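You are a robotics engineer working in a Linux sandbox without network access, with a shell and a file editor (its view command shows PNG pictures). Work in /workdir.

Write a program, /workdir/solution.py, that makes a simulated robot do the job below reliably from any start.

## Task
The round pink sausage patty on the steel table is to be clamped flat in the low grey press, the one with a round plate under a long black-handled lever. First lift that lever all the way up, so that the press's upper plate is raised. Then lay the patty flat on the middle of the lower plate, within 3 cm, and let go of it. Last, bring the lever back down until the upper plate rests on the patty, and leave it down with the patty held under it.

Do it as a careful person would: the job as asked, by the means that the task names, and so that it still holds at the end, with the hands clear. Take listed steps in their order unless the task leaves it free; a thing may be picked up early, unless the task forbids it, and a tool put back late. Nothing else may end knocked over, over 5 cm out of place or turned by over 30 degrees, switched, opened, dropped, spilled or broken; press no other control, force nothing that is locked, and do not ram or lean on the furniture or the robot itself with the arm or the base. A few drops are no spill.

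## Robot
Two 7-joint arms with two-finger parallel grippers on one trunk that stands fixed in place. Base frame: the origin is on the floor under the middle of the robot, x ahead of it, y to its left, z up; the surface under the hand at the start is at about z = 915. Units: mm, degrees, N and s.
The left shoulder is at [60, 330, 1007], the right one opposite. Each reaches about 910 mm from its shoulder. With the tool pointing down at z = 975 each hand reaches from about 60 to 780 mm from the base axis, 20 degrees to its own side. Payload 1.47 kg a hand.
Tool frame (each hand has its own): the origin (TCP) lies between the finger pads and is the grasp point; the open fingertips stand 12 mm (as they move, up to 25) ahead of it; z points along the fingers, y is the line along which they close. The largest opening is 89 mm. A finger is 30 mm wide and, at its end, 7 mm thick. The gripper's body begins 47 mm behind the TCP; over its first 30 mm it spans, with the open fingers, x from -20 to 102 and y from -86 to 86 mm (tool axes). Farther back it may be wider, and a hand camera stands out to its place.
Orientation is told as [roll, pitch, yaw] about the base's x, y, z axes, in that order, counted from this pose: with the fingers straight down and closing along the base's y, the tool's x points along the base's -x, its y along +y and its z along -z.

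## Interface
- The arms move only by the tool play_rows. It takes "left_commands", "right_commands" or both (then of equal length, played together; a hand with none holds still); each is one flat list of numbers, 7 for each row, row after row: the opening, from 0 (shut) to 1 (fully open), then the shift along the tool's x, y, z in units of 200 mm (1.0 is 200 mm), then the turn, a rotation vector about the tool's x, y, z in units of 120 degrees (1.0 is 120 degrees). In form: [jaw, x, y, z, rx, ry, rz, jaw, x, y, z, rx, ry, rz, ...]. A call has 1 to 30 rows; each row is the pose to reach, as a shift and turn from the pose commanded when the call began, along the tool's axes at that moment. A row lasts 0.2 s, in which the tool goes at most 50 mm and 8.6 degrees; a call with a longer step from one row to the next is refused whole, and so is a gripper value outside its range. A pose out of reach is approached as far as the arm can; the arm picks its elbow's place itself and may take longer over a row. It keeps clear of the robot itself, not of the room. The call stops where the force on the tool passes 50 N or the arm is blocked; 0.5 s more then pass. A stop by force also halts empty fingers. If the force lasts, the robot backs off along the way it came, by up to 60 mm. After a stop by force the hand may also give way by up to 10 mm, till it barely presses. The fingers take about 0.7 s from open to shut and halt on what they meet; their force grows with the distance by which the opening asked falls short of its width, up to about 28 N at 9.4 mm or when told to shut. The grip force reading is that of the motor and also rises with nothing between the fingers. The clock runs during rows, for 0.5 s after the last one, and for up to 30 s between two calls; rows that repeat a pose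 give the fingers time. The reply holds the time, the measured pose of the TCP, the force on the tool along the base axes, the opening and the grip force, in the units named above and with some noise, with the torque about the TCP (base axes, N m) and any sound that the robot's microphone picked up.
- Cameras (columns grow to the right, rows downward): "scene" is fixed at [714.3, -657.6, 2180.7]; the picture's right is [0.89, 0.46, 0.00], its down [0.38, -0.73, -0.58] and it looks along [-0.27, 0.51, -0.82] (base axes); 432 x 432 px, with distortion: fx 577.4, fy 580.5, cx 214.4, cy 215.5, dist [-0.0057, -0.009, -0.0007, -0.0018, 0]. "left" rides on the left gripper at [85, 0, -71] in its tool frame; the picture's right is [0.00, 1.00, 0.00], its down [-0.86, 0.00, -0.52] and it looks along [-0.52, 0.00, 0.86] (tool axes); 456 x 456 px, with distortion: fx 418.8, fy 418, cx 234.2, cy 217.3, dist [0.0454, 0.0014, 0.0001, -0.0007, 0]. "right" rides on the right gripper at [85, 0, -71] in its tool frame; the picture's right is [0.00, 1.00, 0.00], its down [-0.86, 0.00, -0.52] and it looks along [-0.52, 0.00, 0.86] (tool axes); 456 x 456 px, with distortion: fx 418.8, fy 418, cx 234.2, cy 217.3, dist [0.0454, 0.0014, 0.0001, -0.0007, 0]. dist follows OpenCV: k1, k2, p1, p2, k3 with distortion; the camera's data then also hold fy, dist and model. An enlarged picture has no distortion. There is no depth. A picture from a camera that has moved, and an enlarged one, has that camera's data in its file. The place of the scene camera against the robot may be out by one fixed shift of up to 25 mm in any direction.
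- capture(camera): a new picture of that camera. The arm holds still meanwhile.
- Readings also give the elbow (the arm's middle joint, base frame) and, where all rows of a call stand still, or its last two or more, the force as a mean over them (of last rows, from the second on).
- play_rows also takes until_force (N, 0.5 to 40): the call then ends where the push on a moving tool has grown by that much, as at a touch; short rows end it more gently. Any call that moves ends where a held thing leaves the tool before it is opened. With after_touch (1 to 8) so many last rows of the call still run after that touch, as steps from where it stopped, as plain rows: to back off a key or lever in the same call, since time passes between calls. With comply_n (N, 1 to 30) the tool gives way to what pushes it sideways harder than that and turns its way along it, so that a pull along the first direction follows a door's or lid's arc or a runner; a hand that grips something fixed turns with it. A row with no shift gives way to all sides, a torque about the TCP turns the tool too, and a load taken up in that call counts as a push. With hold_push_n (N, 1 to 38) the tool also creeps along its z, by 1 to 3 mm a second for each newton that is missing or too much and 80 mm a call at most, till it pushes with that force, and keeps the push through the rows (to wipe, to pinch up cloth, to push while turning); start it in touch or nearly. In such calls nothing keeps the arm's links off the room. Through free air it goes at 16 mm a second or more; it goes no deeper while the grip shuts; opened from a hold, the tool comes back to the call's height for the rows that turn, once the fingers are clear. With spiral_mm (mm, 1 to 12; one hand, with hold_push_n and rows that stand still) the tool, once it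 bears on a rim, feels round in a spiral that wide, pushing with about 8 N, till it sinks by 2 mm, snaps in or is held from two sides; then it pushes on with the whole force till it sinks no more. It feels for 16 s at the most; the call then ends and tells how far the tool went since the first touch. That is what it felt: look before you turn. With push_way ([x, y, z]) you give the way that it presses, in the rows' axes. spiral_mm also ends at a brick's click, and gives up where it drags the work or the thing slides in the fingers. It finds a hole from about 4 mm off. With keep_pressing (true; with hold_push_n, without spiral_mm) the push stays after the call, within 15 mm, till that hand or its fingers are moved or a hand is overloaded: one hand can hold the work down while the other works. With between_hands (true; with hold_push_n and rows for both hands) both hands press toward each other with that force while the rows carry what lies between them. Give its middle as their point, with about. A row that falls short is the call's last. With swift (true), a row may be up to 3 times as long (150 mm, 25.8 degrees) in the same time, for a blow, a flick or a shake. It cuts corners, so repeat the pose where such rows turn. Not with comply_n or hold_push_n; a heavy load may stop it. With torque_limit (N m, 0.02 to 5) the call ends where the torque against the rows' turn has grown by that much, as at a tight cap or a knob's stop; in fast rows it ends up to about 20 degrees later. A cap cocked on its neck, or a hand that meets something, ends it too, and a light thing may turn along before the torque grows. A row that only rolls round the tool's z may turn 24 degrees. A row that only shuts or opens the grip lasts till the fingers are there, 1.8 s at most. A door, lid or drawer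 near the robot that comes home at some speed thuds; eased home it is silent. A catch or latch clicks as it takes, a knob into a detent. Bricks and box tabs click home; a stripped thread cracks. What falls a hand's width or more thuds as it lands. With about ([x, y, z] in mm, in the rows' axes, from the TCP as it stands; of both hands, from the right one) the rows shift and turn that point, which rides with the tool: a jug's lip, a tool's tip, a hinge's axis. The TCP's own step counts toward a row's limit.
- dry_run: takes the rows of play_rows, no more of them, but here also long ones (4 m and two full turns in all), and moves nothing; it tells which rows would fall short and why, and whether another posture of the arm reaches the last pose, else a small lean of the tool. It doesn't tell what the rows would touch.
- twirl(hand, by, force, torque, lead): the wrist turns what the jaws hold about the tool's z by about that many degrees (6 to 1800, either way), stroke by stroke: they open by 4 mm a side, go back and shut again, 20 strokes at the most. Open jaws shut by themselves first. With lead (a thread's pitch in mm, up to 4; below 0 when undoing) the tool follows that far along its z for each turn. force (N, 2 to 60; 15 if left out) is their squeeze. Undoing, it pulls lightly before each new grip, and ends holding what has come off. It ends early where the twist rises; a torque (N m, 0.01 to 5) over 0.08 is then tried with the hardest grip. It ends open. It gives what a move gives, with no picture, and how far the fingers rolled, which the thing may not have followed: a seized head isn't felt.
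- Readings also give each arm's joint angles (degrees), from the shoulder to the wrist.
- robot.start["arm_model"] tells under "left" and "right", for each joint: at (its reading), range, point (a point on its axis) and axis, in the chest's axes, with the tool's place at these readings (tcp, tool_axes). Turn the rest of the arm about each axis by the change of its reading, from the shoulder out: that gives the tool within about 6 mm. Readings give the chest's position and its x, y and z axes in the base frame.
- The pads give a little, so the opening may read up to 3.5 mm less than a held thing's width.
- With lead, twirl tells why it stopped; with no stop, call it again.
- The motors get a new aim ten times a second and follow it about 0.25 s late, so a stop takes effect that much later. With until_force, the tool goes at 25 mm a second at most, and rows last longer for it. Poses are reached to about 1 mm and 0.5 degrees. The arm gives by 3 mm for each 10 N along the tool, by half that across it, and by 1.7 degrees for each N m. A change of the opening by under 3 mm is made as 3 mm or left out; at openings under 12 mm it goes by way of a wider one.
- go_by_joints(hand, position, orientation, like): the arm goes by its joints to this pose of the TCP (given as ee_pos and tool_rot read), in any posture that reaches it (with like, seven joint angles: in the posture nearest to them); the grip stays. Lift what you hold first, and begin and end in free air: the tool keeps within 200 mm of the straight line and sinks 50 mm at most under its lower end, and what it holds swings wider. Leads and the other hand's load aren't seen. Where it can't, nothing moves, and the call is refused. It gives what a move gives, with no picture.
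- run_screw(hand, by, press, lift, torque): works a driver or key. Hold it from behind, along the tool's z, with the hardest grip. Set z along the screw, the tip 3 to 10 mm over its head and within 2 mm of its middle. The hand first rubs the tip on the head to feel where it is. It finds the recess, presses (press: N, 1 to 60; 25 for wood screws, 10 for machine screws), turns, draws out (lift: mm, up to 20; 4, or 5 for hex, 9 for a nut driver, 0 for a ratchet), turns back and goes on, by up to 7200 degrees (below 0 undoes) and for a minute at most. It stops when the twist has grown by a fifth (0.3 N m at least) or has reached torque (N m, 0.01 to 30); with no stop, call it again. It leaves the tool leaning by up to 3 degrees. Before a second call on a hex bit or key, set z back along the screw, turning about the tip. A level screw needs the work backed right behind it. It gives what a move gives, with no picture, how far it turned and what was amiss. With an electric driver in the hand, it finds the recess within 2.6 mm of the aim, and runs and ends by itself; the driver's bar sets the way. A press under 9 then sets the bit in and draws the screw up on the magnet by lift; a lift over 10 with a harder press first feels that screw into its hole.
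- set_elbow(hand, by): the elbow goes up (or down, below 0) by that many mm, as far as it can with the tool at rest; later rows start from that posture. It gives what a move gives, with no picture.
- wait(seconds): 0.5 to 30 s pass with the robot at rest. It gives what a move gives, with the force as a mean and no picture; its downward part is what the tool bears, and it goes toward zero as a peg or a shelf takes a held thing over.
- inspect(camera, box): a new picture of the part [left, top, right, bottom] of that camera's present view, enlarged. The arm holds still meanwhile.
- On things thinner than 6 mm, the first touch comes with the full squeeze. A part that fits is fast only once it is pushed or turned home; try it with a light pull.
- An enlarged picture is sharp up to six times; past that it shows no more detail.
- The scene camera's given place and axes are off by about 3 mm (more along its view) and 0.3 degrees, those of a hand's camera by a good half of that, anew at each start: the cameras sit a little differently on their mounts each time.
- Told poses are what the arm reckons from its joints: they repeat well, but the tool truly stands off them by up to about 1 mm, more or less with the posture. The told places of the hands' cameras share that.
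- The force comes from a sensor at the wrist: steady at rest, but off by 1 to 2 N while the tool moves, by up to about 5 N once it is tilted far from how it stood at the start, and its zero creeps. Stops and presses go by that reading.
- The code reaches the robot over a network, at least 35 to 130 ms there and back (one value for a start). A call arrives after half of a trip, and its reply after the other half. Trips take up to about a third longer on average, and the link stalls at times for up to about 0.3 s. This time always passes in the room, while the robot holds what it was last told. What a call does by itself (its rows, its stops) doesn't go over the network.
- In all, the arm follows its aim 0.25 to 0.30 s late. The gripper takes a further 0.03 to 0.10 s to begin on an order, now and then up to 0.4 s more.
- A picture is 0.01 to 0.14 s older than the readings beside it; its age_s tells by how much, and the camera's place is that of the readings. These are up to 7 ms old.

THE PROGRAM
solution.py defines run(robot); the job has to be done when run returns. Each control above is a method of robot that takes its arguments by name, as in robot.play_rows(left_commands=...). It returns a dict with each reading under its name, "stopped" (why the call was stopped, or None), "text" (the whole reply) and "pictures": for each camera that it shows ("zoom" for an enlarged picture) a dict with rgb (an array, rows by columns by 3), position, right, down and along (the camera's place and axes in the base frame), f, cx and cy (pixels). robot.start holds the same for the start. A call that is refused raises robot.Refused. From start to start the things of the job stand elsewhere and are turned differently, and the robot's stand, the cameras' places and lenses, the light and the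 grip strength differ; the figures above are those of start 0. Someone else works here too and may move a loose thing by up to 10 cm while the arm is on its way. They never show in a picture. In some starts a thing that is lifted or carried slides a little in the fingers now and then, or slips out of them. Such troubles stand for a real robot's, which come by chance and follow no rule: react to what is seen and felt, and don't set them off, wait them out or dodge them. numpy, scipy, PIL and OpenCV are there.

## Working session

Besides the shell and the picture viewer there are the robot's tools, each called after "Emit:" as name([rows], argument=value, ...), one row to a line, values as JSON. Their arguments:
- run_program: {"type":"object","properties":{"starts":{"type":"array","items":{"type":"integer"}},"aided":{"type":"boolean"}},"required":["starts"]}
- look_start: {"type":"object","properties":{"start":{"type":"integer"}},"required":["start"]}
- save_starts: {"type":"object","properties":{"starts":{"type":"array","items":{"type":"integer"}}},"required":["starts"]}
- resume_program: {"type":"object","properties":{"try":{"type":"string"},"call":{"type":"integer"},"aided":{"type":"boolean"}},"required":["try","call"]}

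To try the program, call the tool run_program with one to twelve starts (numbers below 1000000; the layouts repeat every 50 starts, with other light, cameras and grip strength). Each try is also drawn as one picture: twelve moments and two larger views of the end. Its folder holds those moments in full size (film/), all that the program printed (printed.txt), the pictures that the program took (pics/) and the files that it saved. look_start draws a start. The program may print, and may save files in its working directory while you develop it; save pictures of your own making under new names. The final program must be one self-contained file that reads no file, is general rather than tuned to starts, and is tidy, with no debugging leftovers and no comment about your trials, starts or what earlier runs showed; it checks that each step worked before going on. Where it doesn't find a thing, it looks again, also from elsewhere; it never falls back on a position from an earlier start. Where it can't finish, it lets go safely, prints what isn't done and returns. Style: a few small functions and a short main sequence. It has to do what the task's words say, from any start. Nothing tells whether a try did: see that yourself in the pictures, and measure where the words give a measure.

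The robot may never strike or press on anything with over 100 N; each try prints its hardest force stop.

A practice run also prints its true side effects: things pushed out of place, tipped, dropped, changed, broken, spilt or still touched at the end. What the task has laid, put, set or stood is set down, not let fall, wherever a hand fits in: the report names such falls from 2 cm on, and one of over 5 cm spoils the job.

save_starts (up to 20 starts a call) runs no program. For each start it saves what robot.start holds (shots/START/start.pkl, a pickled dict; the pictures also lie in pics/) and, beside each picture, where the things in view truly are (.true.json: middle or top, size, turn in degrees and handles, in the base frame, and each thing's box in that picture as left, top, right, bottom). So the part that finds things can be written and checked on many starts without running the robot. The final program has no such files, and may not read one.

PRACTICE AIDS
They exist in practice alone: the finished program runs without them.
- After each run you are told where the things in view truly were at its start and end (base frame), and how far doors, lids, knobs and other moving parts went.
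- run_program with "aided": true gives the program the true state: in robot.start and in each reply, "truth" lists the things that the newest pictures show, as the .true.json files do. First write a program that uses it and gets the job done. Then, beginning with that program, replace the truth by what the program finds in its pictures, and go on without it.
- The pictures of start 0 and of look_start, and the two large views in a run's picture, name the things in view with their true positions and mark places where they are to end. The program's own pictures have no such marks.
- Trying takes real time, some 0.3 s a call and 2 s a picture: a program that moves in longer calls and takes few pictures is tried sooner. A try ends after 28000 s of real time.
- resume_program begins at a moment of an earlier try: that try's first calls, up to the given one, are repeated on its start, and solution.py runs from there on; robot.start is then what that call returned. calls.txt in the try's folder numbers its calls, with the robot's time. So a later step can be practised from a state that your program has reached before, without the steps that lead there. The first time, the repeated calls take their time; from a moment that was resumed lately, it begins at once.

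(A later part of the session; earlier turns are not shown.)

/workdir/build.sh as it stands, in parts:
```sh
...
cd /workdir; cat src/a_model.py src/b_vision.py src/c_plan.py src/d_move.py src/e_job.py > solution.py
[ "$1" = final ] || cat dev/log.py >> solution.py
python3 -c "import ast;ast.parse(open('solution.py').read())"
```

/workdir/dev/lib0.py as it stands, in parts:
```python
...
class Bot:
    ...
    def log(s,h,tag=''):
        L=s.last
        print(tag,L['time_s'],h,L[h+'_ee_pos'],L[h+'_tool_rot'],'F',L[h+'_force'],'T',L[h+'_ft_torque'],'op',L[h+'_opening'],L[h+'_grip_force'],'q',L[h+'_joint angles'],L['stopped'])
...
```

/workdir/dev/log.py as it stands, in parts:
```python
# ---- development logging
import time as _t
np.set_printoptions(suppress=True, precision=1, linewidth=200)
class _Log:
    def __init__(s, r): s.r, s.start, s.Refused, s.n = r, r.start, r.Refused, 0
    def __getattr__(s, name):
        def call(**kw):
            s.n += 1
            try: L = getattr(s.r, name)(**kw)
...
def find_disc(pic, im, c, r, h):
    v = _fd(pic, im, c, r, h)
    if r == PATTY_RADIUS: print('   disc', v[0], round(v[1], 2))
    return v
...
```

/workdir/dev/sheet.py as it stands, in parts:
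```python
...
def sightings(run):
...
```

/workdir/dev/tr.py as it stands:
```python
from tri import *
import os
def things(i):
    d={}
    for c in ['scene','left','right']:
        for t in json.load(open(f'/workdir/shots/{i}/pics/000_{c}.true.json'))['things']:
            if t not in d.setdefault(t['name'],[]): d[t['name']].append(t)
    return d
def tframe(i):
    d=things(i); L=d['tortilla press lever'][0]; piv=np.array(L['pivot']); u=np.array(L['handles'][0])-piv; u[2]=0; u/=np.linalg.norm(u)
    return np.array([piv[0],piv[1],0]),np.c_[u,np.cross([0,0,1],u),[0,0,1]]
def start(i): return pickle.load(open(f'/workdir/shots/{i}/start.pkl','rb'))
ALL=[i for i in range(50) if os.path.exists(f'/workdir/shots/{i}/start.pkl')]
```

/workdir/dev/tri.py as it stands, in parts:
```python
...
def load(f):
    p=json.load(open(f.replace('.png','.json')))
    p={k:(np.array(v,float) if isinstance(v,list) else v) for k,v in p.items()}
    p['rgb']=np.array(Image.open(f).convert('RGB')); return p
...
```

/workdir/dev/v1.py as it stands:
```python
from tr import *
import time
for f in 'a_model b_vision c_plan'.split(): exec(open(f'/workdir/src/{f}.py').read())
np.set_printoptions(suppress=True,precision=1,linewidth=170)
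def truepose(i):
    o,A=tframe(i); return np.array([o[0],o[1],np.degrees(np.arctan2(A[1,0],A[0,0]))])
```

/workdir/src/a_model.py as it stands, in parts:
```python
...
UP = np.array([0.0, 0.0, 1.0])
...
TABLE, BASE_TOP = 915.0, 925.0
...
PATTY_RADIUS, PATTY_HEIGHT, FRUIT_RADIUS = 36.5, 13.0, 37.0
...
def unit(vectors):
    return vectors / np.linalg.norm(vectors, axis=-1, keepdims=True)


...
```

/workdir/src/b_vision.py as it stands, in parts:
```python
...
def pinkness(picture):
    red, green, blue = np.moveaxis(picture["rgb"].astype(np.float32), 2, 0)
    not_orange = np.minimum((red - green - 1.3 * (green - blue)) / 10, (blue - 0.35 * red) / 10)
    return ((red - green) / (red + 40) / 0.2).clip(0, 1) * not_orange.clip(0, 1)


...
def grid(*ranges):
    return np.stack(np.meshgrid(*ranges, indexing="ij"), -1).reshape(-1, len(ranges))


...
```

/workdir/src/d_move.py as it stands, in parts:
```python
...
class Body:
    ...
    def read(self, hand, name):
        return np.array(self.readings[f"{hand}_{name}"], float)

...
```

```bash
cd /workdir; cat src/e_job.py
```

```text
# ---------------------------------------------------------------- the job

def look_at(body, press, place):
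    """A hand camera's picture of a place, or None where no hand gets there."""
    plan = body.plan(press, view_task(press, place), 4, JAW_OPEN, 45 + press.doubt)
    if plan is None:
        return None
    body.take_up(press, plan, JAW_OPEN)
    return body.picture(plan.hand)


def press_pictures(body):
    """Pictures in which to search for the press: as the robot stands, then with the arms drawn back."""
    yield body.picture("scene")
    yield from (body.picture(hand) for hand in HANDS)
    body.park(Press(5000, 0, 0))
    yield body.picture("scene")
    yield from (body.picture(hand) for hand in HANDS)


def locate_press(body):
    """Find the press from afar, measure it from nearby, and correct the scene camera's place by it."""
    for picture in press_pictures(body):
        rough = fit_press(picture, press_guesses(picture))
        if rough is not None:
            break
    else:
        raise Trouble("the press was not found")
    rough.doubt = 25
    for along in (150, 90, 200):
        picture = look_at(body, rough, rough.to_base(on_lever(0, along)))
        press = picture and fit_press(picture, rough.stand + rng.uniform(-1, 1, (8000, 3)) * [45, 45, 4])
        if press is not None:
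            note_fruit(picture, press)
            body.park(press)
            picture = body.picture("scene")
            from_afar = fit_press(picture, press.stand + rng.uniform(-1, 1, (8000, 3)) * [45, 45, 3])
            if from_afar is not None:
                body.scene_shift = press.to_base(PLATE) - from_afar.to_base(PLATE)
            picture["position"] += body.scene_shift
            note_fruit(picture, press)
            press.patty = find_patty(picture, on_bench(press, 4))
            return press
    raise Trouble("the press could not be measured")


def held_angle(body, press, hand, way):
    """The lever's angle, from the pose of the hand whose trailing finger pushes the handle."""
    place, axes = body.pose(hand)
    u, _, z = press.to_own(place + PAD_MIDDLE * axes[:, 2]) - HINGE
    radius, slack = np.hypot(u, z), body.read(hand, "opening") / 2 - HANDLE_RADIUS
    lead = (radius - BAR_END) * np.sin(np.radians(HANDLE_BEND)) + way * slack
    return np.degrees(np.arctan2(z, u) - lead / radius)


def feel_end(body, press, hand, way):
    """Push the lever on by half degrees; True once the force rises above that of the hinge's friction."""
    hinge, step = press.to_base(HINGE), press.axes @ turn("y", -0.5 * way) @ press.axes.T
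    forces = [body.read(hand, "force")]
    for _ in range(22):
        place, axes = body.pose(hand)
        moved = body.follow(hand, hinge + step @ (place - hinge), step @ axes, 10)
        press.angle = held_angle(body, press, hand, way)
        forces.append(body.read(hand, "force"))
        rise = np.median(forces[:3], 0) - forces[-1]
        if not moved or (np.linalg.norm(rise) > 6.5 and rise @ unit(step @ (place - hinge) + hinge - place) > 3):
            return True
    return False


def swing_lever(body, press, plan, goal):
    """With a finger on each face of the handle, swing the lever till it bears, and ease off; True if it bore."""
    hand, start, way = plan.hand, press.angle, np.sign(goal - press.angle)

    def move(angles):
        shares = ((angles - start) / (goal - start)).clip(0, 1)
        return body.follow(hand, *cage_poses(press, plan.choice[None], angles, shares), 14)

    body.grip(hand, JAW_CAGE)
    stops = 0
    for stretch in [5] + [9] * 20:
        left = way * (goal - press.angle)
        if left < 5 or stops > 1:
            break
        stops += not move(press.angle + way * np.linspace(0, min(left - 3, stretch), 5)[1:])
        press.angle = held_angle(body, press, hand, way)
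    bears = left < 5 and feel_end(body, press, hand, way)
    for _ in range(8):
        move(np.array([press.angle]))
        if body.read(hand, "opening") < JAW_CAGE + 1:
            break
    return bears


def work_lever(body, press, goal):
    """Take the handle between the fingers, swing the lever till it bears, and let go; True if it did."""
    plan = body.plan(press, lever_task(press, goal), 7, JAW_CLEAR)
    if plan is None:
        raise Trouble("no hand can reach the lever")
    hand = plan.hand
    body.take_up(press, plan, JAW_CLEAR)
    bears = (body.follow(hand, plan.places[1:3], plan.axes[1:3], 20, until_force=8)
             and body.grip(hand, HANDLE_RADIUS) > 1.5 * HANDLE_RADIUS
             and swing_lever(body, press, plan, goal))
    body.let_go(hand, JAW_CLEAR)
    body.park(press)
    return bears and abs(press.angle - goal) < 4


def set_lever(body, press, goal):
    """Bring the lever to its goal, and see that it stays there."""
    for _ in range(3):
        done = work_lever(body, press, goal)
        seen = lever_angle(body.picture("scene"), press)
        if done and (seen is None or abs(seen - press.angle) < 12):
            return
        if seen is not None and abs(seen - press.angle) >= 12:
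            press.angle = seen
    raise Trouble(f"the lever stands at about {press.angle:.0f} degrees, not at {goal:.0f}")


def seek_patty(body, press, missed_at):
    """Look for the patty with the scene camera, then over the table with the hands' cameras."""
    body.park(press)
    picture, places = body.picture("scene"), on_bench(press, 4)
    note_fruit(picture, press)
    patty = find_patty(picture, places[np.linalg.norm(places - missed_at, axis=1) > 30])
    for spot in [missed_at, *press.to_base(LOOKOUTS)]:
        if patty is None:
            picture = look_at(body, press, spot)
            patty = picture and find_patty(picture, places, 0.6)
    if patty is None:
        raise Trouble("the patty was not found")
    return patty


def plan_carry(body, press, patty):
    """A plan that ends on the plate; failing that, on a free spot from which the plate can be served."""
    plate = press.to_base(PLATE)
    direct = body.plan(press, patty_task(press, patty, plate), 6, JAW_OPEN)
    if direct and direct.room > 0.5:
        return direct, plate
    spots = on_bench(press, 50)
    merit = distance(press.to_own(spots), press.solids()) - np.linalg.norm(spots - WORK_MIDDLE, axis=1) / 4
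    for spot in spots[np.argsort(-merit)[:10:2]]:
        if np.linalg.norm(spot - patty) < 40:
            continue
        first = body.plan(press, patty_task(press, patty, spot), 6, JAW_OPEN)
        second = first and body.plan(press, patty_task(press, spot, plate), 6, JAW_OPEN)
        if second and min(first.room, second.room) > (direct.room + 0.1 if direct else 0):
            return first, spot
    if direct is None:
        raise Trouble("no hand can reach the patty")
    return direct, plate


def see_patty(picture, press, near):
    """Where a hand camera's picture shows the patty lying, near a place, or None."""
    places = on_bench(press, 4)
    return find_patty(picture, places[np.linalg.norm(places - near, axis=1) < 200])


def home_in(body, press, plan, patty, goal):
    """Come down toward the patty in two looks. Gives its place and the plan fitted to it, if that serves."""
    hand, space = plan.hand, body.space(press, plan.hand, JAW_OPEN)
    for look in range(2):
        picture = body.picture(hand)
        if look == 0:
            note_fruit(picture, press)
        planned, patty = patty, see_patty(picture, press, patty)
        if patty is None or np.linalg.norm(patty - planned) > 20:
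            return None
        ways = screen(space, patty_task(press, patty, goal)(plan.choice[None]))
        if rate(space, ways, body.read(hand, "joint angles")[None], 10)[0][0] < min(0.4, plan.room / 2):
            return None
        plan = plan._replace(places=ways.places[0])
        body.follow(hand, plan.places[NEAR], plan.axes[NEAR], 15)
    return plan


def ease_down(body, hand, place, axes):
    """Move the last stretch slowly, and stop at a touch; True if that was at the place."""
    for _ in range(2):
        body.follow(hand, place, axes, 2, until_force=4)
        if np.linalg.norm(body.pose(hand)[0] - place) < 5:
            return True
    return False


def holds_patty(body, hand):
    return body.read(hand, "opening") > JAW_PATTY + 0.7


def pinch_patty(body, plan):
    """Lower the open fingers round the patty and close them lightly; True if it is between them."""
    hand, places, axes = plan.hand, plan.places, plan.axes
    body.follow(hand, between(places[NEAR], places[GRASP], 0.5), axes[GRASP], 5, until_force=4)
    if not ease_down(body, hand, places[GRASP], axes[GRASP]):
        return False
    body.grip(hand, JAW_PATTY)
    return holds_patty(body, hand)


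def carry_patty(body, plan, goal):
    """Carry the held patty over the goal and lower it; if the way is barred, lower it where it is."""
    hand, places, axes = plan.hand, plan.places, plan.axes
    if (body.follow(hand, places[LIFTED], axes[LIFTED], 8)
            and body.follow(hand, places[LIFTED + 1:OVER + 1], axes[LIFTED + 1:OVER + 1], 20)):
        expected, steps = goal + places[OVER] - places[LAID], np.arange(-24, 25, 3)
        held = find_patty(body.picture(hand), expected + grid(steps, steps, [0]), 0.35)
        shift = 0 if held is None else expected - held
        body.follow(hand, places[OVER] + shift, axes[OVER], 8)
        end = places[LAID] + shift - 2 * UP
    else:
        end = np.r_[body.pose(hand)[0][:2], places[LAID, 2] - goal[2] + TABLE]
    if holds_patty(body, hand):
        ease_down(body, hand, end, body.pose(hand)[1])


def lay_patty(body, press):
    """Get the patty onto the middle of the lower plate, and see it lying there."""
    plate = expected = press.to_base(PLATE)
    patty, press.patty = press.patty, None
    for _ in range(12):
        if patty is None:
            patty = seek_patty(body, press, expected)
        if np.linalg.norm(patty - plate) < 15:
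            return
        plan, goal = plan_carry(body, press, patty)
        hand, expected = plan.hand, patty
        body.take_up(press, plan, JAW_OPEN)
        fitted = home_in(body, press, plan, patty, goal)
        if fitted is None:
            body.follow(hand, plan.places[HOVER], plan.axes[HOVER], 15)
        else:
            if pinch_patty(body, fitted):
                carry_patty(body, fitted, goal)
            expected = np.r_[body.pose(hand)[0][:2], TABLE]
            body.let_go(hand, JAW_OPEN)
        patty = see_patty(body.picture(hand), press, expected)
    raise Trouble("the patty is not on the plate")


def is_clamped(body, press):
    """The lever came to bear before the plates met, and the patty shows nowhere else."""
    places = on_bench(press, 4)
    beside = places[np.linalg.norm(places - press.to_base(PLATE), axis=1) > 30]
    press.patty = find_patty(body.picture("scene"), beside, 0.6)
    return press.patty is None and press.angle > LEVER_EMPTY + 0.5


def run(robot):
    body = Body(robot)
    try:
        press = locate_press(body)
        for _ in range(3):
            set_lever(body, press, LEVER_UP)
            lay_patty(body, press)
            set_lever(body, press, LEVER_ON_PATTY)
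            if is_clamped(body, press):
                return
        raise Trouble("it did not stay under the upper plate")
    except (Trouble, robot.Refused) as trouble:
        print("The patty is not clamped in the press:", trouble)
```

```bash
cd /workdir; cat dev/sheet.py; echo ------; cat dev/p6.py; echo -----; cat dev/p3.py; echo ----; cat dev/tri.py; ls runs; ls shots/7 shots/7/*
```

```text
"""sheet.py out run:k ...  -> crops of the k-th hand picture with a patty sighting, with the fitted outline"""
exec(open('/workdir/dev/v1.py').read())
import sys,glob,re
from PIL import Image
def sightings(run):
    pics=[f for f in sorted(glob.glob(f'/workdir/runs/{run}/pics/*.png')) if not f.split('/')[-1].startswith('000')]
    log=f'/workdir/runs/{run}/log.txt'
    if not os.path.exists(log): log=f'/workdir/runs/{run}/printed.txt'
    out=[];k=-1
    for l in open(log):
        if re.match(r'#\d+ capture',l): k+=1
        m=re.match(r'\s+disc \[(.*)\] (\S+)',l)
        if m: out.append((pics[k],np.array(m[1].split(),float),float(m[2])))
    return out
def crop(f,p,size=260,text='',extra=None):
    pic=load(f); r,c=project(pic,p+6*UP); R=60*pic['f']/np.linalg.norm(p-pic['position']); s=size/(2*R)
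    im=cv2.warpAffine(pic['rgb'],np.array([[s,0,size/2-s*c],[0,s,size/2-s*r]]),(size,size),flags=cv2.INTER_CUBIC)
    for pp,col in [(p,(0,255,0))]+([(extra,(0,0,255))] if extra is not None else []):
      for h in (0,PATTY_HEIGHT):
        for y,x in project(pic,pp+h*UP+ring(PATTY_RADIUS,24)).T: cv2.circle(im,(int(size/2+s*(x-c)),int(size/2+s*(y-r))),1,col,-1)
    cv2.putText(im,text,(3,14),0,0.45,(255,255,0),1); return im
def sheet(ims,out,cols=5):
    while len(ims)%cols: ims.append(0*ims[0])
    Image.fromarray(np.vstack([np.hstack(ims[i:i+cols]) for i in range(0,len(ims),cols)])).save(out)
if __name__=='__main__':
    ims=[]
    for a in sys.argv[2:]:
        run,ks=a.split(':'); S=[s for s in sightings(run) if 'scene' not in s[0]]
        for k in map(int,ks.split(',')): ims.append(crop(S[k][0],S[k][1],text=f'{run[9:]}:{k} {S[k][2]}'))
    sheet(ims,sys.argv[1])
------
from p3 import *
FR={7:[[746.8,-218.1],[726.1,-133.1]],23:[[690.5,-54.5],[659.7,30.3]],30:[[743.,-53],[708.9,31.3]]}
def show(p,press,arms,task):
    if p.room<=0: return f'{p.hand[0]} -'
    w=task(p.choice[None]); arm=arms[p.hand]; q=p.q[None]; sp=[]
    for k in range(len(w.angles)):
        q,_=arm.solve(q,w.places[:,k],w.axes[:,k],6); sp.append(arm.spare_torque(q,w.forces[:,k])[0])
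    return f'{p.hand[0]} room {p.room:.2f} sc {p.score:.2f} spare {min(sp):.1f} ch {(p.choice*100).round()} q {p.q.round()}'
if __name__=='__main__':
 for i in map(int,sys.argv[1:]):
  press,arms,patty=setup(i,5)
  if i in FR: press.fruit=[np.r_[f,915] for f in FR[i]]
  press.patty=patty
  for tries in (4000,16000):
    t=lever_task(press,100); t0=time.time()
    print(i,'up',*[show(p,press,arms,t) for p in best(press,arms,t,7,56,tries)],'%.1fs'%(time.time()-t0),sep=' | ')
  press.patty=None; press.angle=100; plate=press.to_base(PLATE)
  t=lever_task(press,1); print(i,'down',*[show(p,press,arms,t) for p in best(press,arms,t,7,56)],sep=' | ')
  for tries in (4000,16000):
    t=patty_task(press,patty,plate); print(i,'direct',*[show(p,press,arms,t) for p in best(press,arms,t,8,89,tries)],sep=' | ')
  if i in FR:
   for s in press.to_base(RELAYS):
    t=patty_task(press,s,plate); print(i,press.to_own(s)[:2],*[show(p,press,arms,t) for p in best(press,arms,t,8,89)],sep=' | ')
-----
exec(open('/workdir/dev/v1.py').read())
import sys
def setup(i,angle):
    st=start(i); press=Press(*truepose(i)); d=things(i); press.angle=angle
    press.fruit=[np.r_[t['centre'][:2],TABLE] for t in d.get('orange half',[])]
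    return press,{h:Arm(st,h) for h in HANDS},np.r_[d['sausage patty'][0]['centre'][:2],TABLE]
def best(press,arms,task,size,op,tries=4000,hands=HANDS):
    return [search(h,Space(press,arms[h],arms[OTHER[h]],PARKED,op),task,size,PARKED,tries) for h in hands]
if __name__=='__main__':
  i=int(sys.argv[1]); press,arms,patty=setup(i,100)
  if not press.fruit and i==23: press.fruit=[np.array([690.5,-54.5,915]),np.array([659.7,30.3,915])]
  print(i,press.stand,'patty',press.to_own(patty),'fruit',[press.to_own(f) for f in press.fruit])
  plate=press.to_base(PLATE)
  print('direct',[round(p.room,2) for p in best(press,arms,patty_task(press,patty,plate),6,89,16000)])
  for u,v in [(80,150),(160,170),(0,160),(-80,150),(-80,220),(230,60),(230,-60),(180,-130),(60,-125),(-70,-130),(-80,-230),(-200,170)]:
    s=press.to_base([u,v,TABLE])
    a=best(press,arms,patty_task(press,patty,s),6,89); b=best(press,arms,patty_task(press,s,plate),6,89)
    print((u,v),'first',[round(p.room,2) for p in a],'second',[round(p.room,2) for p in b], (b[0].choice*100).round())
----
import sys; sys.path.insert(0,'/workdir/dev')
from lib0 import *
import json
from PIL import Image
def load(f):
    p=json.load(open(f.replace('.png','.json')))
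    p={k:(np.array(v,float) if isinstance(v,list) else v) for k,v in p.items()}
    p['rgb']=np.array(Image.open(f).convert('RGB')); return p
def ray(pic,uv):
    K=np.array([[pic['f'],0,pic['cx']],[0,pic.get('fy',pic['f']),pic['cy']],[0,0,1]])
    n=cv2.undistortPoints(np.array(uv,float).reshape(-1,1,2),K,np.array(pic.get('dist',np.zeros(5)),float)).reshape(-1,2)
    d=n[:,:1]*pic['right']+n[:,1:]*pic['down']+pic['along']
    return d/np.linalg.norm(d,axis=1)[:,None]
def tri(obs):
    A=np.zeros((3,3));b=np.zeros(3);L=[]
    for p,uv in obs:
        d=ray(p,uv)[0];M=np.eye(3)-np.outer(d,d);A+=M;b+=M@p['position'];L.append((M,p['position']))
    X=np.linalg.solve(A,b)
    return X,max(np.linalg.norm(M@(X-o)) for M,o in L)
def onz(p,uv,z):
    d=ray(p,uv); return p['position']+d*((z-p['position'][2])/d[:,2:])
004_start2
005_start2
006_start2
007_start2
008_start2
009_start2
010_start2
011_start2
012_start0
012_start1
012_start22
012_start23
012_start3
012_start30
012_start4
012_start41
012_start49
012_start5
012_start6
012_start7
shots/7/start.pkl

shots/7:
pics
start.pkl

shots/7/pics:
000_left.json
000_left.png
000_left.true.json
000_right.json
000_right.png
000_right.true.json
000_scene.json
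000_scene.png
000_scene.true.json
```

View /workdir/pics/sh1.png

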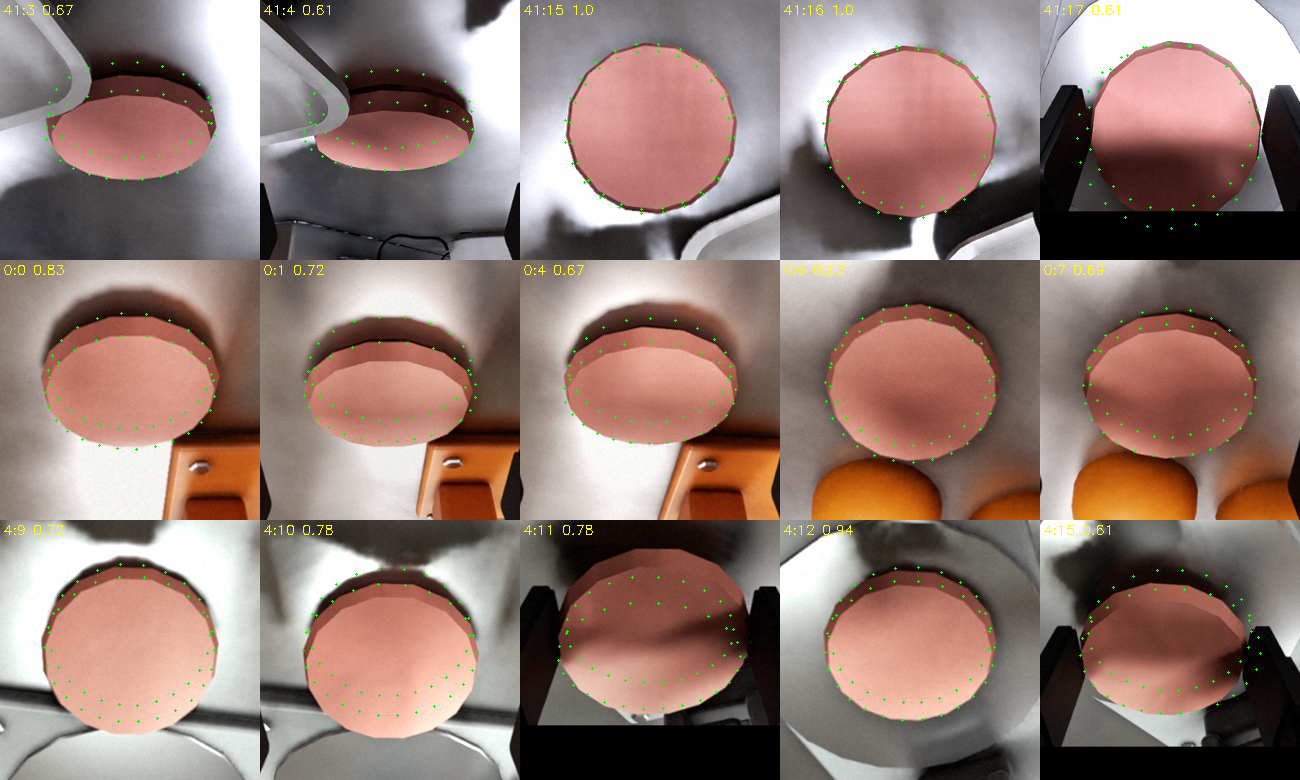

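```bash
cd /workdir; cat dev/v1.py; cat dev/lib0.py; python3 - <<'E'
import re
s=open('dev/log.py').read()
s=s.replace("import time as _t\n","import time as _t\n_print = print\n_file = open('log.txt', 'w')\ndef print(*a):\n    _print(*a, file=_file, flush=True)\n    if str(a[0]).startswith('The '): _print(*a)\n")
open('dev/log.py','w').write(s)
E
ls runs/012_start41 runs/012_start41/pics | head -60; grep -v '^#' runs/012_start41/printed.txt | cut -c1-170 | head -70
```

```text
from tr import *
import time
for f in 'a_model b_vision c_plan'.split(): exec(open(f'/workdir/src/{f}.py').read())
np.set_printoptions(suppress=True,precision=1,linewidth=170)
def truepose(i):
    o,A=tframe(i); return np.array([o[0],o[1],np.degrees(np.arctan2(A[1,0],A[0,0]))])
import numpy as np, pickle, cv2
from scipy.spatial.transform import Rotation as Rot
R0=np.diag([-1.,1.,-1.])
def rpy2R(r): return Rot.from_euler('xyz',r,degrees=True).as_matrix()@R0
def R2rpy(R): return Rot.from_matrix(R@R0).as_euler('xyz',degrees=True)
def rv(v): return Rot.from_rotvec(np.radians(v)).as_matrix()
class Bot:
    def __init__(s,robot):
        s.r=robot; s.last=robot.start; s.jaw={h:robot.start[h+'_opening']/89 for h in('left','right')}
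        s.jaw={h:min(1,v+0.002) for h,v in s.jaw.items()}
        s.n=0
    def pose(s,h): return np.array(s.last[h+'_ee_pos'],float),rpy2R(s.last[h+'_tool_rot'])
    def log(s,h,tag=''):
        L=s.last
        print(tag,L['time_s'],h,L[h+'_ee_pos'],L[h+'_tool_rot'],'F',L[h+'_force'],'T',L[h+'_ft_torque'],'op',L[h+'_opening'],L[h+'_grip_force'],'q',L[h+'_joint angles'],L['stopped'])
    def rows(s,h,poses,**kw):
        p0,Ra=s.pose(h); out=[]
        for p,R in poses:
            out+=[s.jaw[h],*(Ra.T@(p-p0)/200),*(np.degrees(Rot.from_matrix(Ra.T@R).as_rotvec())/120)]
        s.last=s.r.play_rows(**{h+'_commands':[float(x) for x in out]},**kw)
        return s.last
    def move(s,h,p,R=None,step=35,turn=7,**kw):
        p=np.array(p,float)
        while True:
            p0,Ra=s.pose(h)
            if R is None: R=Ra
            w=Rot.from_matrix(Ra.T@R).as_rotvec()
            n=max(1,int(np.ceil(max(np.linalg.norm(p-p0)/step,np.degrees(np.linalg.norm(w))/turn))))
            ps=[(p0+(p-p0)*k/n,Ra@Rot.from_rotvec(w*k/n).as_matrix()) for k in range(1,min(n,30)+1)]
            s.rows(h,ps,**kw); s.log(h,'move')
            if n<=30 or s.last['stopped']: return s.last
    def grip(s,h,mm):
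        s.jaw[h]=mm/89; s.rows(h,[s.pose(h)]*3); s.log(h,'grip')
    def snap(s,c,name):
        r=s.r.capture(camera=c); pickle.dump(r,open(name+'.pkl','wb')); return r
    def zoom(s,c,box,name):
        r=s.r.inspect(camera=c,box=[int(b) for b in box]); pickle.dump(r,open(name+'.pkl','wb')); return r
def project(pic,P):
    d=np.atleast_2d(P)-pic['position']
    z=d@pic['along']; x=d@pic['right']/z; y=d@pic['down']/z
    k=pic.get('dist',np.zeros(5)); r2=x*x+y*y
    g=1+k[0]*r2+k[1]*r2*r2
    xd=x*g+2*k[2]*x*y+k[3]*(r2+2*x*x); yd=y*g+k[2]*(r2+2*y*y)+2*k[3]*x*y
    return np.c_[pic['cx']+pic['f']*xd,pic['cy']+pic.get('fy',pic['f'])*yd]
def truth(r,name):
    return [t for t in r['truth'] if t['name']==name][0]
runs/012_start41:
calls.txt
film
film.png
pics
printed.txt
solution.py

runs/012_start41/pics:
000_left.json
000_left.png
000_right.json
000_right.png
000_scene.json
000_scene.png
001_scene.json
001_scene.png
016_right.json
016_right.png
024_scene.json
024_scene.png
086_scene.json
086_scene.png
096_left.json
096_left.png
098_left.json
098_left.png
101_left.json
101_left.png
109_left.json
109_left.png
111_left.json
111_left.png
113_left.json
113_left.png
118_left.json
118_left.png
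120_left.json
120_left.png
122_left.json
122_left.png
127_left.json
127_left.png
129_left.json
129_left.png
131_left.json
131_left.png
136_left.json
136_left.png
138_left.json
138_left.png
140_left.json
140_left.png
149_left.json
149_left.png
151_left.json
151_left.png
160_left.json
160_left.png
165_left.json
>> fit_press Press [ 569.5 -127.9  177.7] fruit []  [0.8s]
>> search Plan left score 0.93 room 1.00 choice [25.  0. 97.  0.] q [-40. -27.  80.  85.  11.  73.  32.]  [0.1s]
>> search Plan right score 0.97 room 1.00 choice [29.  0. 37.  0.] q [  25.   20.  -22.   52.   33.  131. -127.]  [0.1s]
>> fit_press Press [ 596.5 -130.1  178.6] fruit []  [0.5s]
>> note_fruit None [] [0.1s]
>> fit_press Press [ 569.2 -127.5  177.7] fruit []  [0.2s]
>> note_fruit None [array([499.6, 148.4, 915. ]), array([521.1,  61.5, 915. ])] [0.2s]
   disc [690.6 222.3 915. ] 0.89
>> find_patty [690.6 222.3 915. ]  [0.2s]
>> search Plan left score 0.81 room 0.99 choice [ 77.  61. 100.  41.  36.  48.  81.] q [ 43.  -9. -19. 155. 100.  82. -39.]  [0.6s]
>> search Plan right score -0.24 room 0.10 choice [57. 96. 83. 43. 35. 48. 95.] q [-98. -54. 153.  67. -25. 146.  29.]  [0.4s]
>> work_lever True angle 100.3 [4.5s]
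>> lever_angle 101.0  [0.0s]
>> search Plan left score -9.07 room -0.00 choice [51. 59. 52. 24. 53. 55.] q [ -7. -41.  39.  68. -10. 128.  -1.]  [0.1s]
>> search Plan right score -0.41 room 0.16 choice [99. 16. 26. 41. 45. 48.] q [31. 34. 12. 91. -1.  5. -7.]  [0.4s]
>> search Plan left score -9.09 room -0.01 choice [52. 84. 50.  0. 46. 52.] q [ 12.   5.   9.  77.  -8.  25. -66.]  [0.3s]
>> search Plan right score -0.41 room 0.13 choice [97. 17. 34. 10. 58. 74.] q [ 15.  38.  30.  87. -35.  12.  16.]  [0.5s]
>> search Plan left score -0.57 room 0.09 choice [95. 17.  2. 56. 61. 36.] q [-22.  32.  65.  99. -78.  82. 111.]  [0.2s]
>> search Plan right score -0.53 room 0.19 choice [100.  16.  41.  83.  30.  17.] q [ 11.  40.  34.  88. -52.   9.  30.]  [0.3s]
>> search Plan left score -0.17 room 0.12 choice [37. 73. 40. 62. 40. 14.] q [ 34.  54. -51.  38.  25. 100. -84.]  [0.5s]
>> search Plan right score -0.46 room 0.18 choice [100.  16.  61.  51.  26.  43.] q [ 38.  34.   5.  92.  20.   3. -24.]  [0.5s]
>> search Plan left score -0.13 room 0.15 choice [36. 73. 40. 46. 41. 19.] q [-144.  -56.  121.   38.   31.  101.  -86.]  [0.3s]
>> search Plan right score -0.42 room 0.17 choice [100.  16.  56.  64.  45.  54.] q [30. 34. 12. 92. -2.  3. -7.]  [0.4s]
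>> search Plan left score -9.18 room -0.00 choice [57. 28. 42. 48. 64. 43.] q [ 30.  24. -10.  53.  13.  85.  99.]  [0.4s]
>> search Plan right score -0.43 room 0.09 choice [95. 17. 65. 71. 54. 46.] q [ 19.  38.  26.  85. -25.  16.   8.]  [0.5s]
>> search Plan left score -0.17 room 0.07 choice [61. 28. 63. 21. 74. 26.] q [-141.  -56.  115.   44.   37.  100.   89.]  [0.2s]
>> search Plan right score -9.37 room -0.00 choice [16. 60. 36.  8. 67. 16.] q [-19.  -5.  28. 116.  18.  32.  31.]  [0.1s]
>> search Plan left score -0.09 room 0.13 choice [63. 28. 50. 10. 68. 21.] q [ 34.  53. -50.  40.  24.  99.  96.]  [0.4s]
>> search Plan right score -0.55 room 0.12 choice [99. 16. 89. 32. 15. 67.] q [ 25.  35.  18.  90. -18.   6.   6.]  [0.4s]
>> search Plan left score -0.20 room 0.17 choice [35. 73. 16. 78. 17. 58.] q [-145.  -54.  128.   39.   25.  100.  -85.]  [0.3s]
>> search Plan right score -9.39 room -0.00 choice [84. 18. 81. 34. 46. 18.] q [ -1. -58.  15. 128.  51. 135.   9.]  [0.1s]
>> search Plan left score -0.11 room 0.16 choice [35. 73. 54. 88. 65. 55.] q [ 34.  54. -48.  38.  22. 100. -84.]  [0.5s]
>> search Plan right score -0.52 room 0.10 choice [95. 17. 71. 70.  7. 57.] q [29. 35. 14. 86. -5. 13. -5.]  [0.5s]
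>> search Plan left score 0.90 room 1.00 choice [46. 47. 56.  0. 47. 52.] q [   1.   -3.   58.  111.   -1.   68. -133.]  [0.7s]
>> search Plan right score 0.90 room 1.00 choice [41. 33. 58. 11. 49. 48.] q [  8. -24.  37. 127.   5.  77. -72.]  [0.7s]
>> plan_carry (Plan left score -0.11 room 0.16 choice [35. 73. 54. 88. 65. 55.] q [ 34.  54. -48.  38.  22. 100. -84.], [317.6 -83.  915. ])  [8.2s]
>> note_fruit None [array([499.6, 148.4, 915. ]), array([521.1,  61.5, 915. ])] [0.2s]
   disc [686.8 214.4 915. ] 0.78
>> find_patty [686.8 214.4 915. ]  [0.1s]
   disc [738.1 191.9 915. ] 0.58
>> find_patty [738.1 191.9 915. ]  [0.0s]
>> home_in None  [0.4s]
   disc [739.5 195.6 915. ] 1.0
>> find_patty [739.5 195.6 915. ]  [0.1s]
>> search Plan left score 0.27 room 0.74 choice [18. 66. 12. 94. 17. 39.] q [ 16.  48.  23.  47. -50.  92. -82.]  [0.8s]
>> search Plan right score -9.37 room -0.00 choice [10. 57. 36.  6. 45. 44.] q [-23.  22. -50. 110.   4.  76.   3.]  [0.1s]
>> plan_carry (Plan left score 0.27 room 0.74 choice [18. 66. 12. 94. 17. 39.] q [ 16.  48.  23.  47. -50.  92. -82.], [ 516.5 -128.1  930. ])  [1.0s]
>> note_fruit None [array([499.6, 148.4, 915. ]), array([521.1,  61.5, 915. ])] [0.1s]
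   disc [738.6 193.4 915. ] 0.67
>> find_patty [738.6 193.4 915. ]  [0.1s]
   disc [737.2 189.2 915. ] 0.61
>> find_patty [737.2 189.2 915. ]  [0.1s]
>> home_in None  [0.4s]
   disc [738.4 193.4 915. ] 0.67
>> find_patty [738.4 193.4 915. ]  [0.1s]
>> search Plan left score 0.17 room 0.57 choice [84. 22. 14. 41. 44. 61.] q [ 41.  51. -31.  47. -11.  84.  87.]  [0.6s]
>> search Plan right score -9.39 room -0.01 choice [10. 56. 67.  3. 35. 46.] q [ -2.   3. -30.  92. -39. 113.  47.]  [0.1s]
>> search Plan left score 0.13 room 0.55 choice [19. 66. 17. 68. 10. 43.] q [ 40.  51. -33.  47.  -7.  84. -95.]  [0.8s]
>> search Plan right score -9.40 room -0.00 choice [92.  9. 35.  9. 49. 55.] q [ -2.  18. -50. 100.  41. 144. -37.]  [0.3s]
>> plan_carry (Plan left score 0.13 room 0.55 choice [19. 66. 17. 68. 10. 43.] q [ 40.  51. -33.  47.  -7.  84. -95.], [ 516.5 -128.1  930. ])  [1.7s]
>> note_fruit None [array([499.6, 148.4, 915. ]), array([521.1,  61.5, 915. ])] [0.1s]
   disc [738.3 192.6 915. ] 0.64
>> find_patty [738.3 192.6 915. ]  [0.1s]
   disc [737.1 188.6 915. ] 0.61
>> find_patty [737.1 188.6 915. ]  [0.0s]
>> home_in None  [0.4s]
   disc [738.3 192.6 915. ] 0.64
>> find_patty [738.3 192.6 915. ]  [0.0s]
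>> search Plan left score -9.11 room -0.00 choice [44. 39. 43. 24. 47. 47.] q [-24.  17.  18.  42. -27.  74. -37.]  [0.1s]
>> search Plan right score -9.49 room -0.00 choice [90. 17. 21. 44. 12. 46.] q [-16. -21. -22.  60. -31. 116. -34.]  [0.1s]
```

View /workdir/runs/012_start41/film.png

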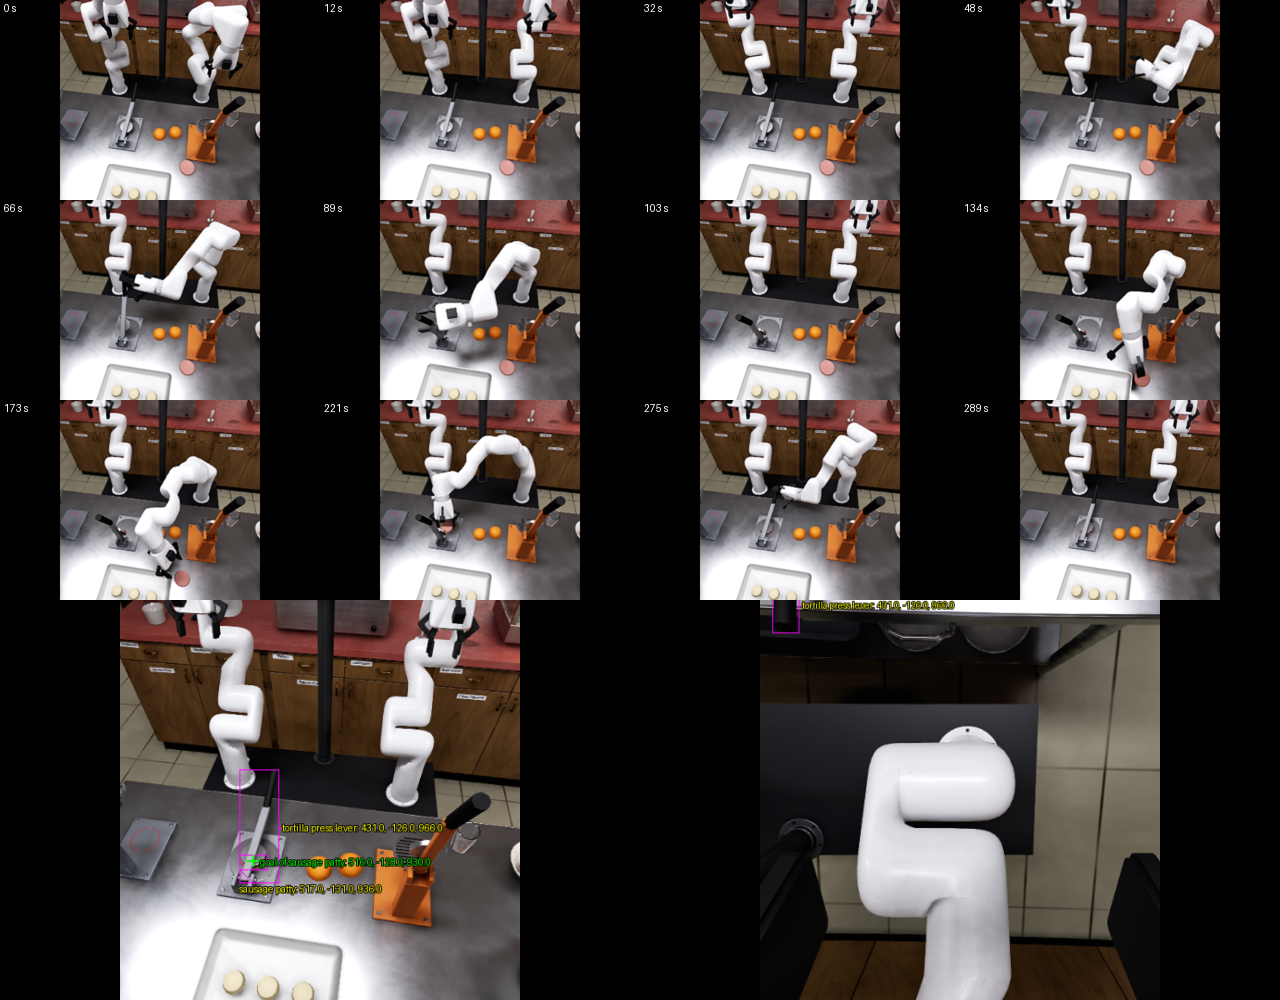

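```bash
cd /workdir/dev; cat tr.py; cat > ev.py <<'E'
from sheet import *
runs=sys.argv[1:] or [r.split('/')[-1] for r in sorted(glob.glob('/workdir/runs/012_*'))]
for run in runs:
    i=int(run.split('start')[1]); d=things(i%50); t=np.r_[d['sausage patty'][0]['centre'][:2],TABLE]
    print(run,t,d['sausage patty'][0]['size'])
    for f,p,s in sightings(run):
        if 'scene' in f: continue
        pic=load(f); v=pic['position']-p; el=np.degrees(np.arcsin(v[2]/np.linalg.norm(v)))
        if s<0.4: continue
        q,s2=find_disc(pic,pinkness(pic),p+grid(np.arange(-30,31,4),np.arange(-30,31,4),[0]),PATTY_RADIUS,PATTY_HEIGHT)
        w=unit(v*[1,1,0])
        print('  ',f[-13:],'el %2.0f d %3.0f'%(el,np.linalg.norm(v)),p,s,'new',q,round(s2,2),*(['err old %.1f new %.1f %.1f'%((p-t)@w,(q-t)@w,np.cross(UP,w)@(q-t))] if np.linalg.norm(p-t)<15 else []))
E
python3 ev.py
```

```text
from tri import *
import os
def things(i):
    d={}
    for c in ['scene','left','right']:
        for t in json.load(open(f'/workdir/shots/{i}/pics/000_{c}.true.json'))['things']:
            if t not in d.setdefault(t['name'],[]): d[t['name']].append(t)
    return d
def tframe(i):
    d=things(i); L=d['tortilla press lever'][0]; piv=np.array(L['pivot']); u=np.array(L['handles'][0])-piv; u[2]=0; u/=np.linalg.norm(u)
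    return np.array([piv[0],piv[1],0]),np.c_[u,np.cross([0,0,1],u),[0,0,1]]
def start(i): return pickle.load(open(f'/workdir/shots/{i}/start.pkl','rb'))
ALL=[i for i in range(50) if os.path.exists(f'/workdir/shots/{i}/start.pkl')]
012_start0 [648. 218. 915.] [78.0, 78.0, 13.0]
   /091_left.png el 44 d 192 [649.6 220.2 915. ] 0.83 new [649.6 220.5 915. ] 0.86 err old -2.3 new -2.7 1.4
   /093_left.png el 39 d 141 [646.8 208.8 915. ] 0.72 new [646.5 208.6 915. ] 0.69 err old 9.3 new 9.5 -0.6
   /095_left.png el 44 d 192 [648.7 219.2 915. ] 0.72 new [649.5 216.2 915. ] 0.69 err old -1.3 new 1.7 1.7
   /100_left.png el 48 d 196 [649.7 216.4 915. ] 0.64 new [649.7 216.4 915. ] 0.64 err old 1.6 new 1.6 1.7
   /102_left.png el 40 d 152 [648.8 216.8 915. ] 0.67 new [649.1 215.8 915. ] 0.67 err old 1.2 new 2.2 1.1
   /113_left.png el 53 d 237 [428.5  87.7 915. ] 0.64 new [428.5  87.5 915. ] 0.64
   /118_left.png el 60 d 196 [428.2  87.2 915. ] 0.92 new [428.2  87.2 915. ] 0.92
   /120_left.png el 53 d 151 [426.   87.8 915. ] 0.69 new [425.8  87.6 915. ] 0.67
   /130_left.png el 64 d 219 [425.2  85.  915. ] 0.89 new [425.4  84.8 915. ] 0.89
   /134_left.png el 59 d 196 [425.2  85.5 915. ] 0.75 new [425.4  85.7 915. ] 0.75
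   /136_left.png el 51 d 153 [424.5  85.5 915. ] 0.72 new [424.5  85.3 915. ] 0.72
   /147_left.png el 62 d 221 [427.2  82.5 915. ] 0.78 new [427.   82.5 915. ] 0.78
   /151_left.png el 59 d 196 [429.2  82.2 915. ] 0.89 new [429.   82.2 915. ] 0.86
   /153_left.png el 52 d 152 [427.   81.9 915. ] 0.75 new [426.8  81.9 915. ] 0.75
   /161_left.png el 42 d 127 [482.7 -75.1 942.1] 0.97 new [482.7 -74.9 942.1] 0.97
   /167_left.png el 59 d 197 [480.2 -76.4 930. ] 1.0 new [480.4 -76.2 930. ] 1.0
012_start1 [602. 131. 915.] [78.0, 78.0, 13.0]
   /089_left.png el 57 d 197 [600.  131.3 915. ] 0.83 new [600.5 131.1 915. ] 0.83 err old 1.9 new 1.5 -0.4
   /092_left.png el 49 d 152 [599.3 131.4 915. ] 0.81 new [599.5 131.2 915. ] 0.81 err old 2.6 new 2.5 -0.5
   /100_left.png el 40 d 127 [530.  -83.6 948.7] 0.92 new [530.2 -83.6 948.7] 0.92
   /107_left.png el 58 d 199 [525.  -80.5 930. ] 1.0 new [525.  -80.5 930. ] 1.0
012_start22 [347. -83. 915.] [78.0, 78.0, 13.0]
   089_right.png el 63 d 197 [346.6 -79.5 915. ] 1.0 new [346.4 -79.5 915. ] 1.0 err old 2.8 new 2.9 -2.1
   091_right.png el 55 d 155 [347.4 -80.5 915. ] 0.89 new [347.6 -80.2 915. ] 0.89 err old 1.6 new 1.7 -2.3
   100_right.png el 48 d 124 [ 545.  -101.5  944.4] 0.75 new [ 545.2 -101.5  944.4] 0.75
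   106_right.png el 64 d 198 [ 544.5 -108.5  930. ] 1.0 new [ 544.3 -108.7  930. ] 1.0
012_start23 [ 507. -190.  915.] [78.0, 78.0, 13.0]
012_start3 [403. 116. 915.] [78.0, 78.0, 13.0]
   084_right.png el 60 d 198 [399.7 115.9 915. ] 1.0 new [400.  115.7 915. ] 1.0 err old 2.2 new 1.8 2.4
   086_right.png el 52 d 155 [400.2 114.9 915. ] 1.0 new [400.  114.9 915. ] 1.0 err old 1.1 new 1.2 2.9
   095_right.png el 44 d 126 [516.2 -15.9 942. ] 0.86 new [516.  -16.1 942. ] 0.86
   101_right.png el 60 d 197 [516.2 -14.2 930. ] 1.0 new [516.4 -14.2 930. ] 1.0
012_start30 [ 436. -147.  915.] [78.0, 78.0, 13.0]
012_start4 [627. 159. 915.] [78.0, 78.0, 13.0]
   /093_left.png el 56 d 199 [627.7 159.8 915. ] 0.94 new [627.7 160.  915. ] 0.94 err old -1.0 new -1.1 -0.6
   /095_left.png el 49 d 153 [627.5 160.4 915. ] 0.89 new [627.5 160.4 915. ] 0.89 err old -1.1 new -1.1 -1.0
   /106_left.png el 56 d 232 [615.3 124.5 915. ] 0.81 new [615.5 124.5 915. ] 0.81
   /110_left.png el 59 d 196 [615.  124.9 915. ] 0.89 new [615.  124.9 915. ] 0.89
   /112_left.png el 51 d 152 [614.9 124.9 915. ] 0.72 new [614.7 124.9 915. ] 0.72
   /123_left.png el 62 d 228 [541.4  16.8 915. ] 0.78 new [541.4  16.8 915. ] 0.78
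   135_right.png el 61 d 196 [539.4  18.4 915. ] 1.0 new [539.4  18.4 915. ] 1.0
   137_right.png el 52 d 154 [539.1  17.9 915. ] 1.0 new [539.1  17.9 915. ] 1.0
   148_right.png el 67 d 218 [543.5   3.3 915. ] 0.94 new [543.5   3.3 915. ] 0.94
   152_right.png el 60 d 196 [542.5   7.8 915. ] 0.72 new [542.3   7.8 915. ] 0.72
   154_right.png el 52 d 151 [541.1  12.3 915. ] 0.78 new [541.1  12.3 915. ] 0.78
   162_right.png el 37 d 142 [ 573.9 -111.8  942. ] 0.78 new [ 573.9 -111.8  942. ] 0.78
   168_right.png el 57 d 200 [543.9 -91.5 930. ] 0.94 new [544.1 -91.5 930. ] 0.94
   173_right.png el 61 d 198 [544.  -91.5 930. ] 0.94 new [544.2 -91.5 930. ] 0.94
   175_right.png el 53 d 154 [544.4 -91.4 930. ] 0.94 new [544.6 -91.6 930. ] 0.92
   183_right.png el 46 d 123 [555.8 -96.6 942.6] 0.61 new [555.6 -96.9 942.6] 0.61
   188_right.png el 62 d 199 [ 558.6 -105.6  930. ] 1.0 new [ 558.6 -105.6  930. ] 1.0
012_start41 [685. 220. 915.] [78.0, 78.0, 13.0]
   /096_left.png el 51 d 192 [686.8 214.4 915. ] 0.78 new [686.8 214.6 915. ] 0.78 err old 5.7 new 5.6 1.4
   /098_left.png el 44 d 146 [738.1 191.9 915. ] 0.58 new [737.9 191.4 915. ] 0.58
   /101_left.png el 54 d 186 [739.5 195.6 915. ] 1.0 new [739.3 195.6 915. ] 1.0
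   /109_left.png el 35 d 190 [738.6 193.4 915. ] 0.67 new [738.4 193.6 915. ] 0.67
   /111_left.png el 28 d 143 [737.2 189.2 915. ] 0.61 new [737.  189.2 915. ] 0.61
   /113_left.png el 35 d 190 [738.4 193.4 915. ] 0.67 new [738.4 193.4 915. ] 0.67
   /118_left.png el 35 d 191 [738.3 192.6 915. ] 0.64 new [738.1 192.8 915. ] 0.64
   /120_left.png el 28 d 142 [737.1 188.6 915. ] 0.61 new [737.1 188.6 915. ] 0.61
   /122_left.png el 35 d 191 [738.3 192.6 915. ] 0.64 new [738.5 193.1 915. ] 0.67
   /127_left.png el 35 d 193 [738.6 193.4 915. ] 0.67 new [738.6 193.6 915. ] 0.67
   /129_left.png el 28 d 144 [737.1 190.5 915. ] 0.61 new [737.3 190.2 915. ] 0.61
   /131_left.png el 35 d 193 [738.4 193.1 915. ] 0.67 new [738.7 193.3 915. ] 0.67
   /136_left.png el 32 d 189 [737.8 191.5 915. ] 0.64 new [738.8 193.2 915. ] 0.64
   /138_left.png el 25 d 142 [736.8 187.6 915. ] 0.56 new [737.  187.9 915. ] 0.58
   /140_left.png el 32 d 190 [738.1 192.  915. ] 0.64 new [738.8 193.7 915. ] 0.64
   /149_left.png el 87 d 203 [739.1 198.3 915. ] 1.0 new [738.9 198.3 915. ] 1.0
   /151_left.png el 83 d 159 [740.8 199.7 915. ] 1.0 new [740.8 199.4 915. ] 1.0
   /160_left.png el 74 d 133 [ 515.7 -125.7  949.6] 0.61 new [ 515.7 -125.7  949.6] 0.61
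   /165_left.png el 89 d 200 [ 516.2 -130.6  930. ] 1.0 new [ 516.2 -130.4  930. ] 1.0
012_start49 [350. -42. 915.] [78.0, 78.0, 13.0]
   /094_left.png el 65 d 193 [347.5 -43.6 915. ] 0.94 new [347.7 -43.6 915. ] 0.94 err old 2.8 new 2.6 1.0
   /097_left.png el 56 d 153 [347.8 -43.6 915. ] 0.78 new [347.6 -43.6 915. ] 0.78 err old 2.4 new 2.6 1.2
   /105_left.png el 46 d 123 [ 491.9 -106.5  942. ] 0.86 new [ 491.7 -106.5  942. ] 0.89
   /111_left.png el 64 d 196 [ 490.1 -102.8  930. ] 1.0 new [ 490.1 -102.6  930. ] 1.0
012_start5 [665. -14. 915.] [78.0, 78.0, 13.0]
   /083_left.png el 79 d 200 [665.  -17.2 915. ] 1.0 new [664.8 -17.2 915. ] 1.0 err old 2.9 new 2.8 -1.5
   /085_left.png el 71 d 156 [665.3 -18.1 915. ] 1.0 new [665.1 -17.3 915. ] 1.0 err old 4.0 new 3.1 -0.9
   /094_left.png el 62 d 128 [ 525.1 -116.3  945.3] 1.0 new [ 524.9 -116.1  945.3] 1.0
   /101_left.png el 79 d 198 [ 525.  -112.2  930. ] 1.0 new [ 525.  -112.4  930. ] 1.0
012_start6 [546. 101. 915.] [78.0, 78.0, 13.0]
   083_right.png el 50 d 203 [549.2 100.1 915. ] 0.78 new [549.2 100.3 915. ] 0.78 err old -3.0 new -2.8 -1.6
   088_right.png el 39 d 248 [639.3 141.3 915. ] 0.64 new [639.3 141.3 915. ] 0.64
   098_right.png el 82 d 204 [632.1 141.9 915. ] 0.78 new [632.1 142.1 915. ] 0.78
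   100_right.png el 76 d 160 [634.4 142.7 915. ] 0.64 new [634.2 142.7 915. ] 0.64
   110_right.png el 84 d 231 [632.8 140.2 915. ] 1.0 new [632.8 139.9 915. ] 1.0
   /122_left.png el 56 d 197 [634.3 139.4 915. ] 1.0 new [634.5 139.4 915. ] 1.0
   /125_left.png el 49 d 154 [634.4 139.2 915. ] 0.97 new [634.4 139.2 915. ] 0.97
   /133_left.png el 39 d 126 [530.3 -25.2 942. ] 0.67 new [530.1 -25.  942. ] 0.64
   /140_left.png el 57 d 203 [527.8 -18.7 930. ] 1.0 new [528.  -18.7 930. ] 1.0
012_start7 [ 507. -333.  915.] [78.0, 78.0, 13.0]
```

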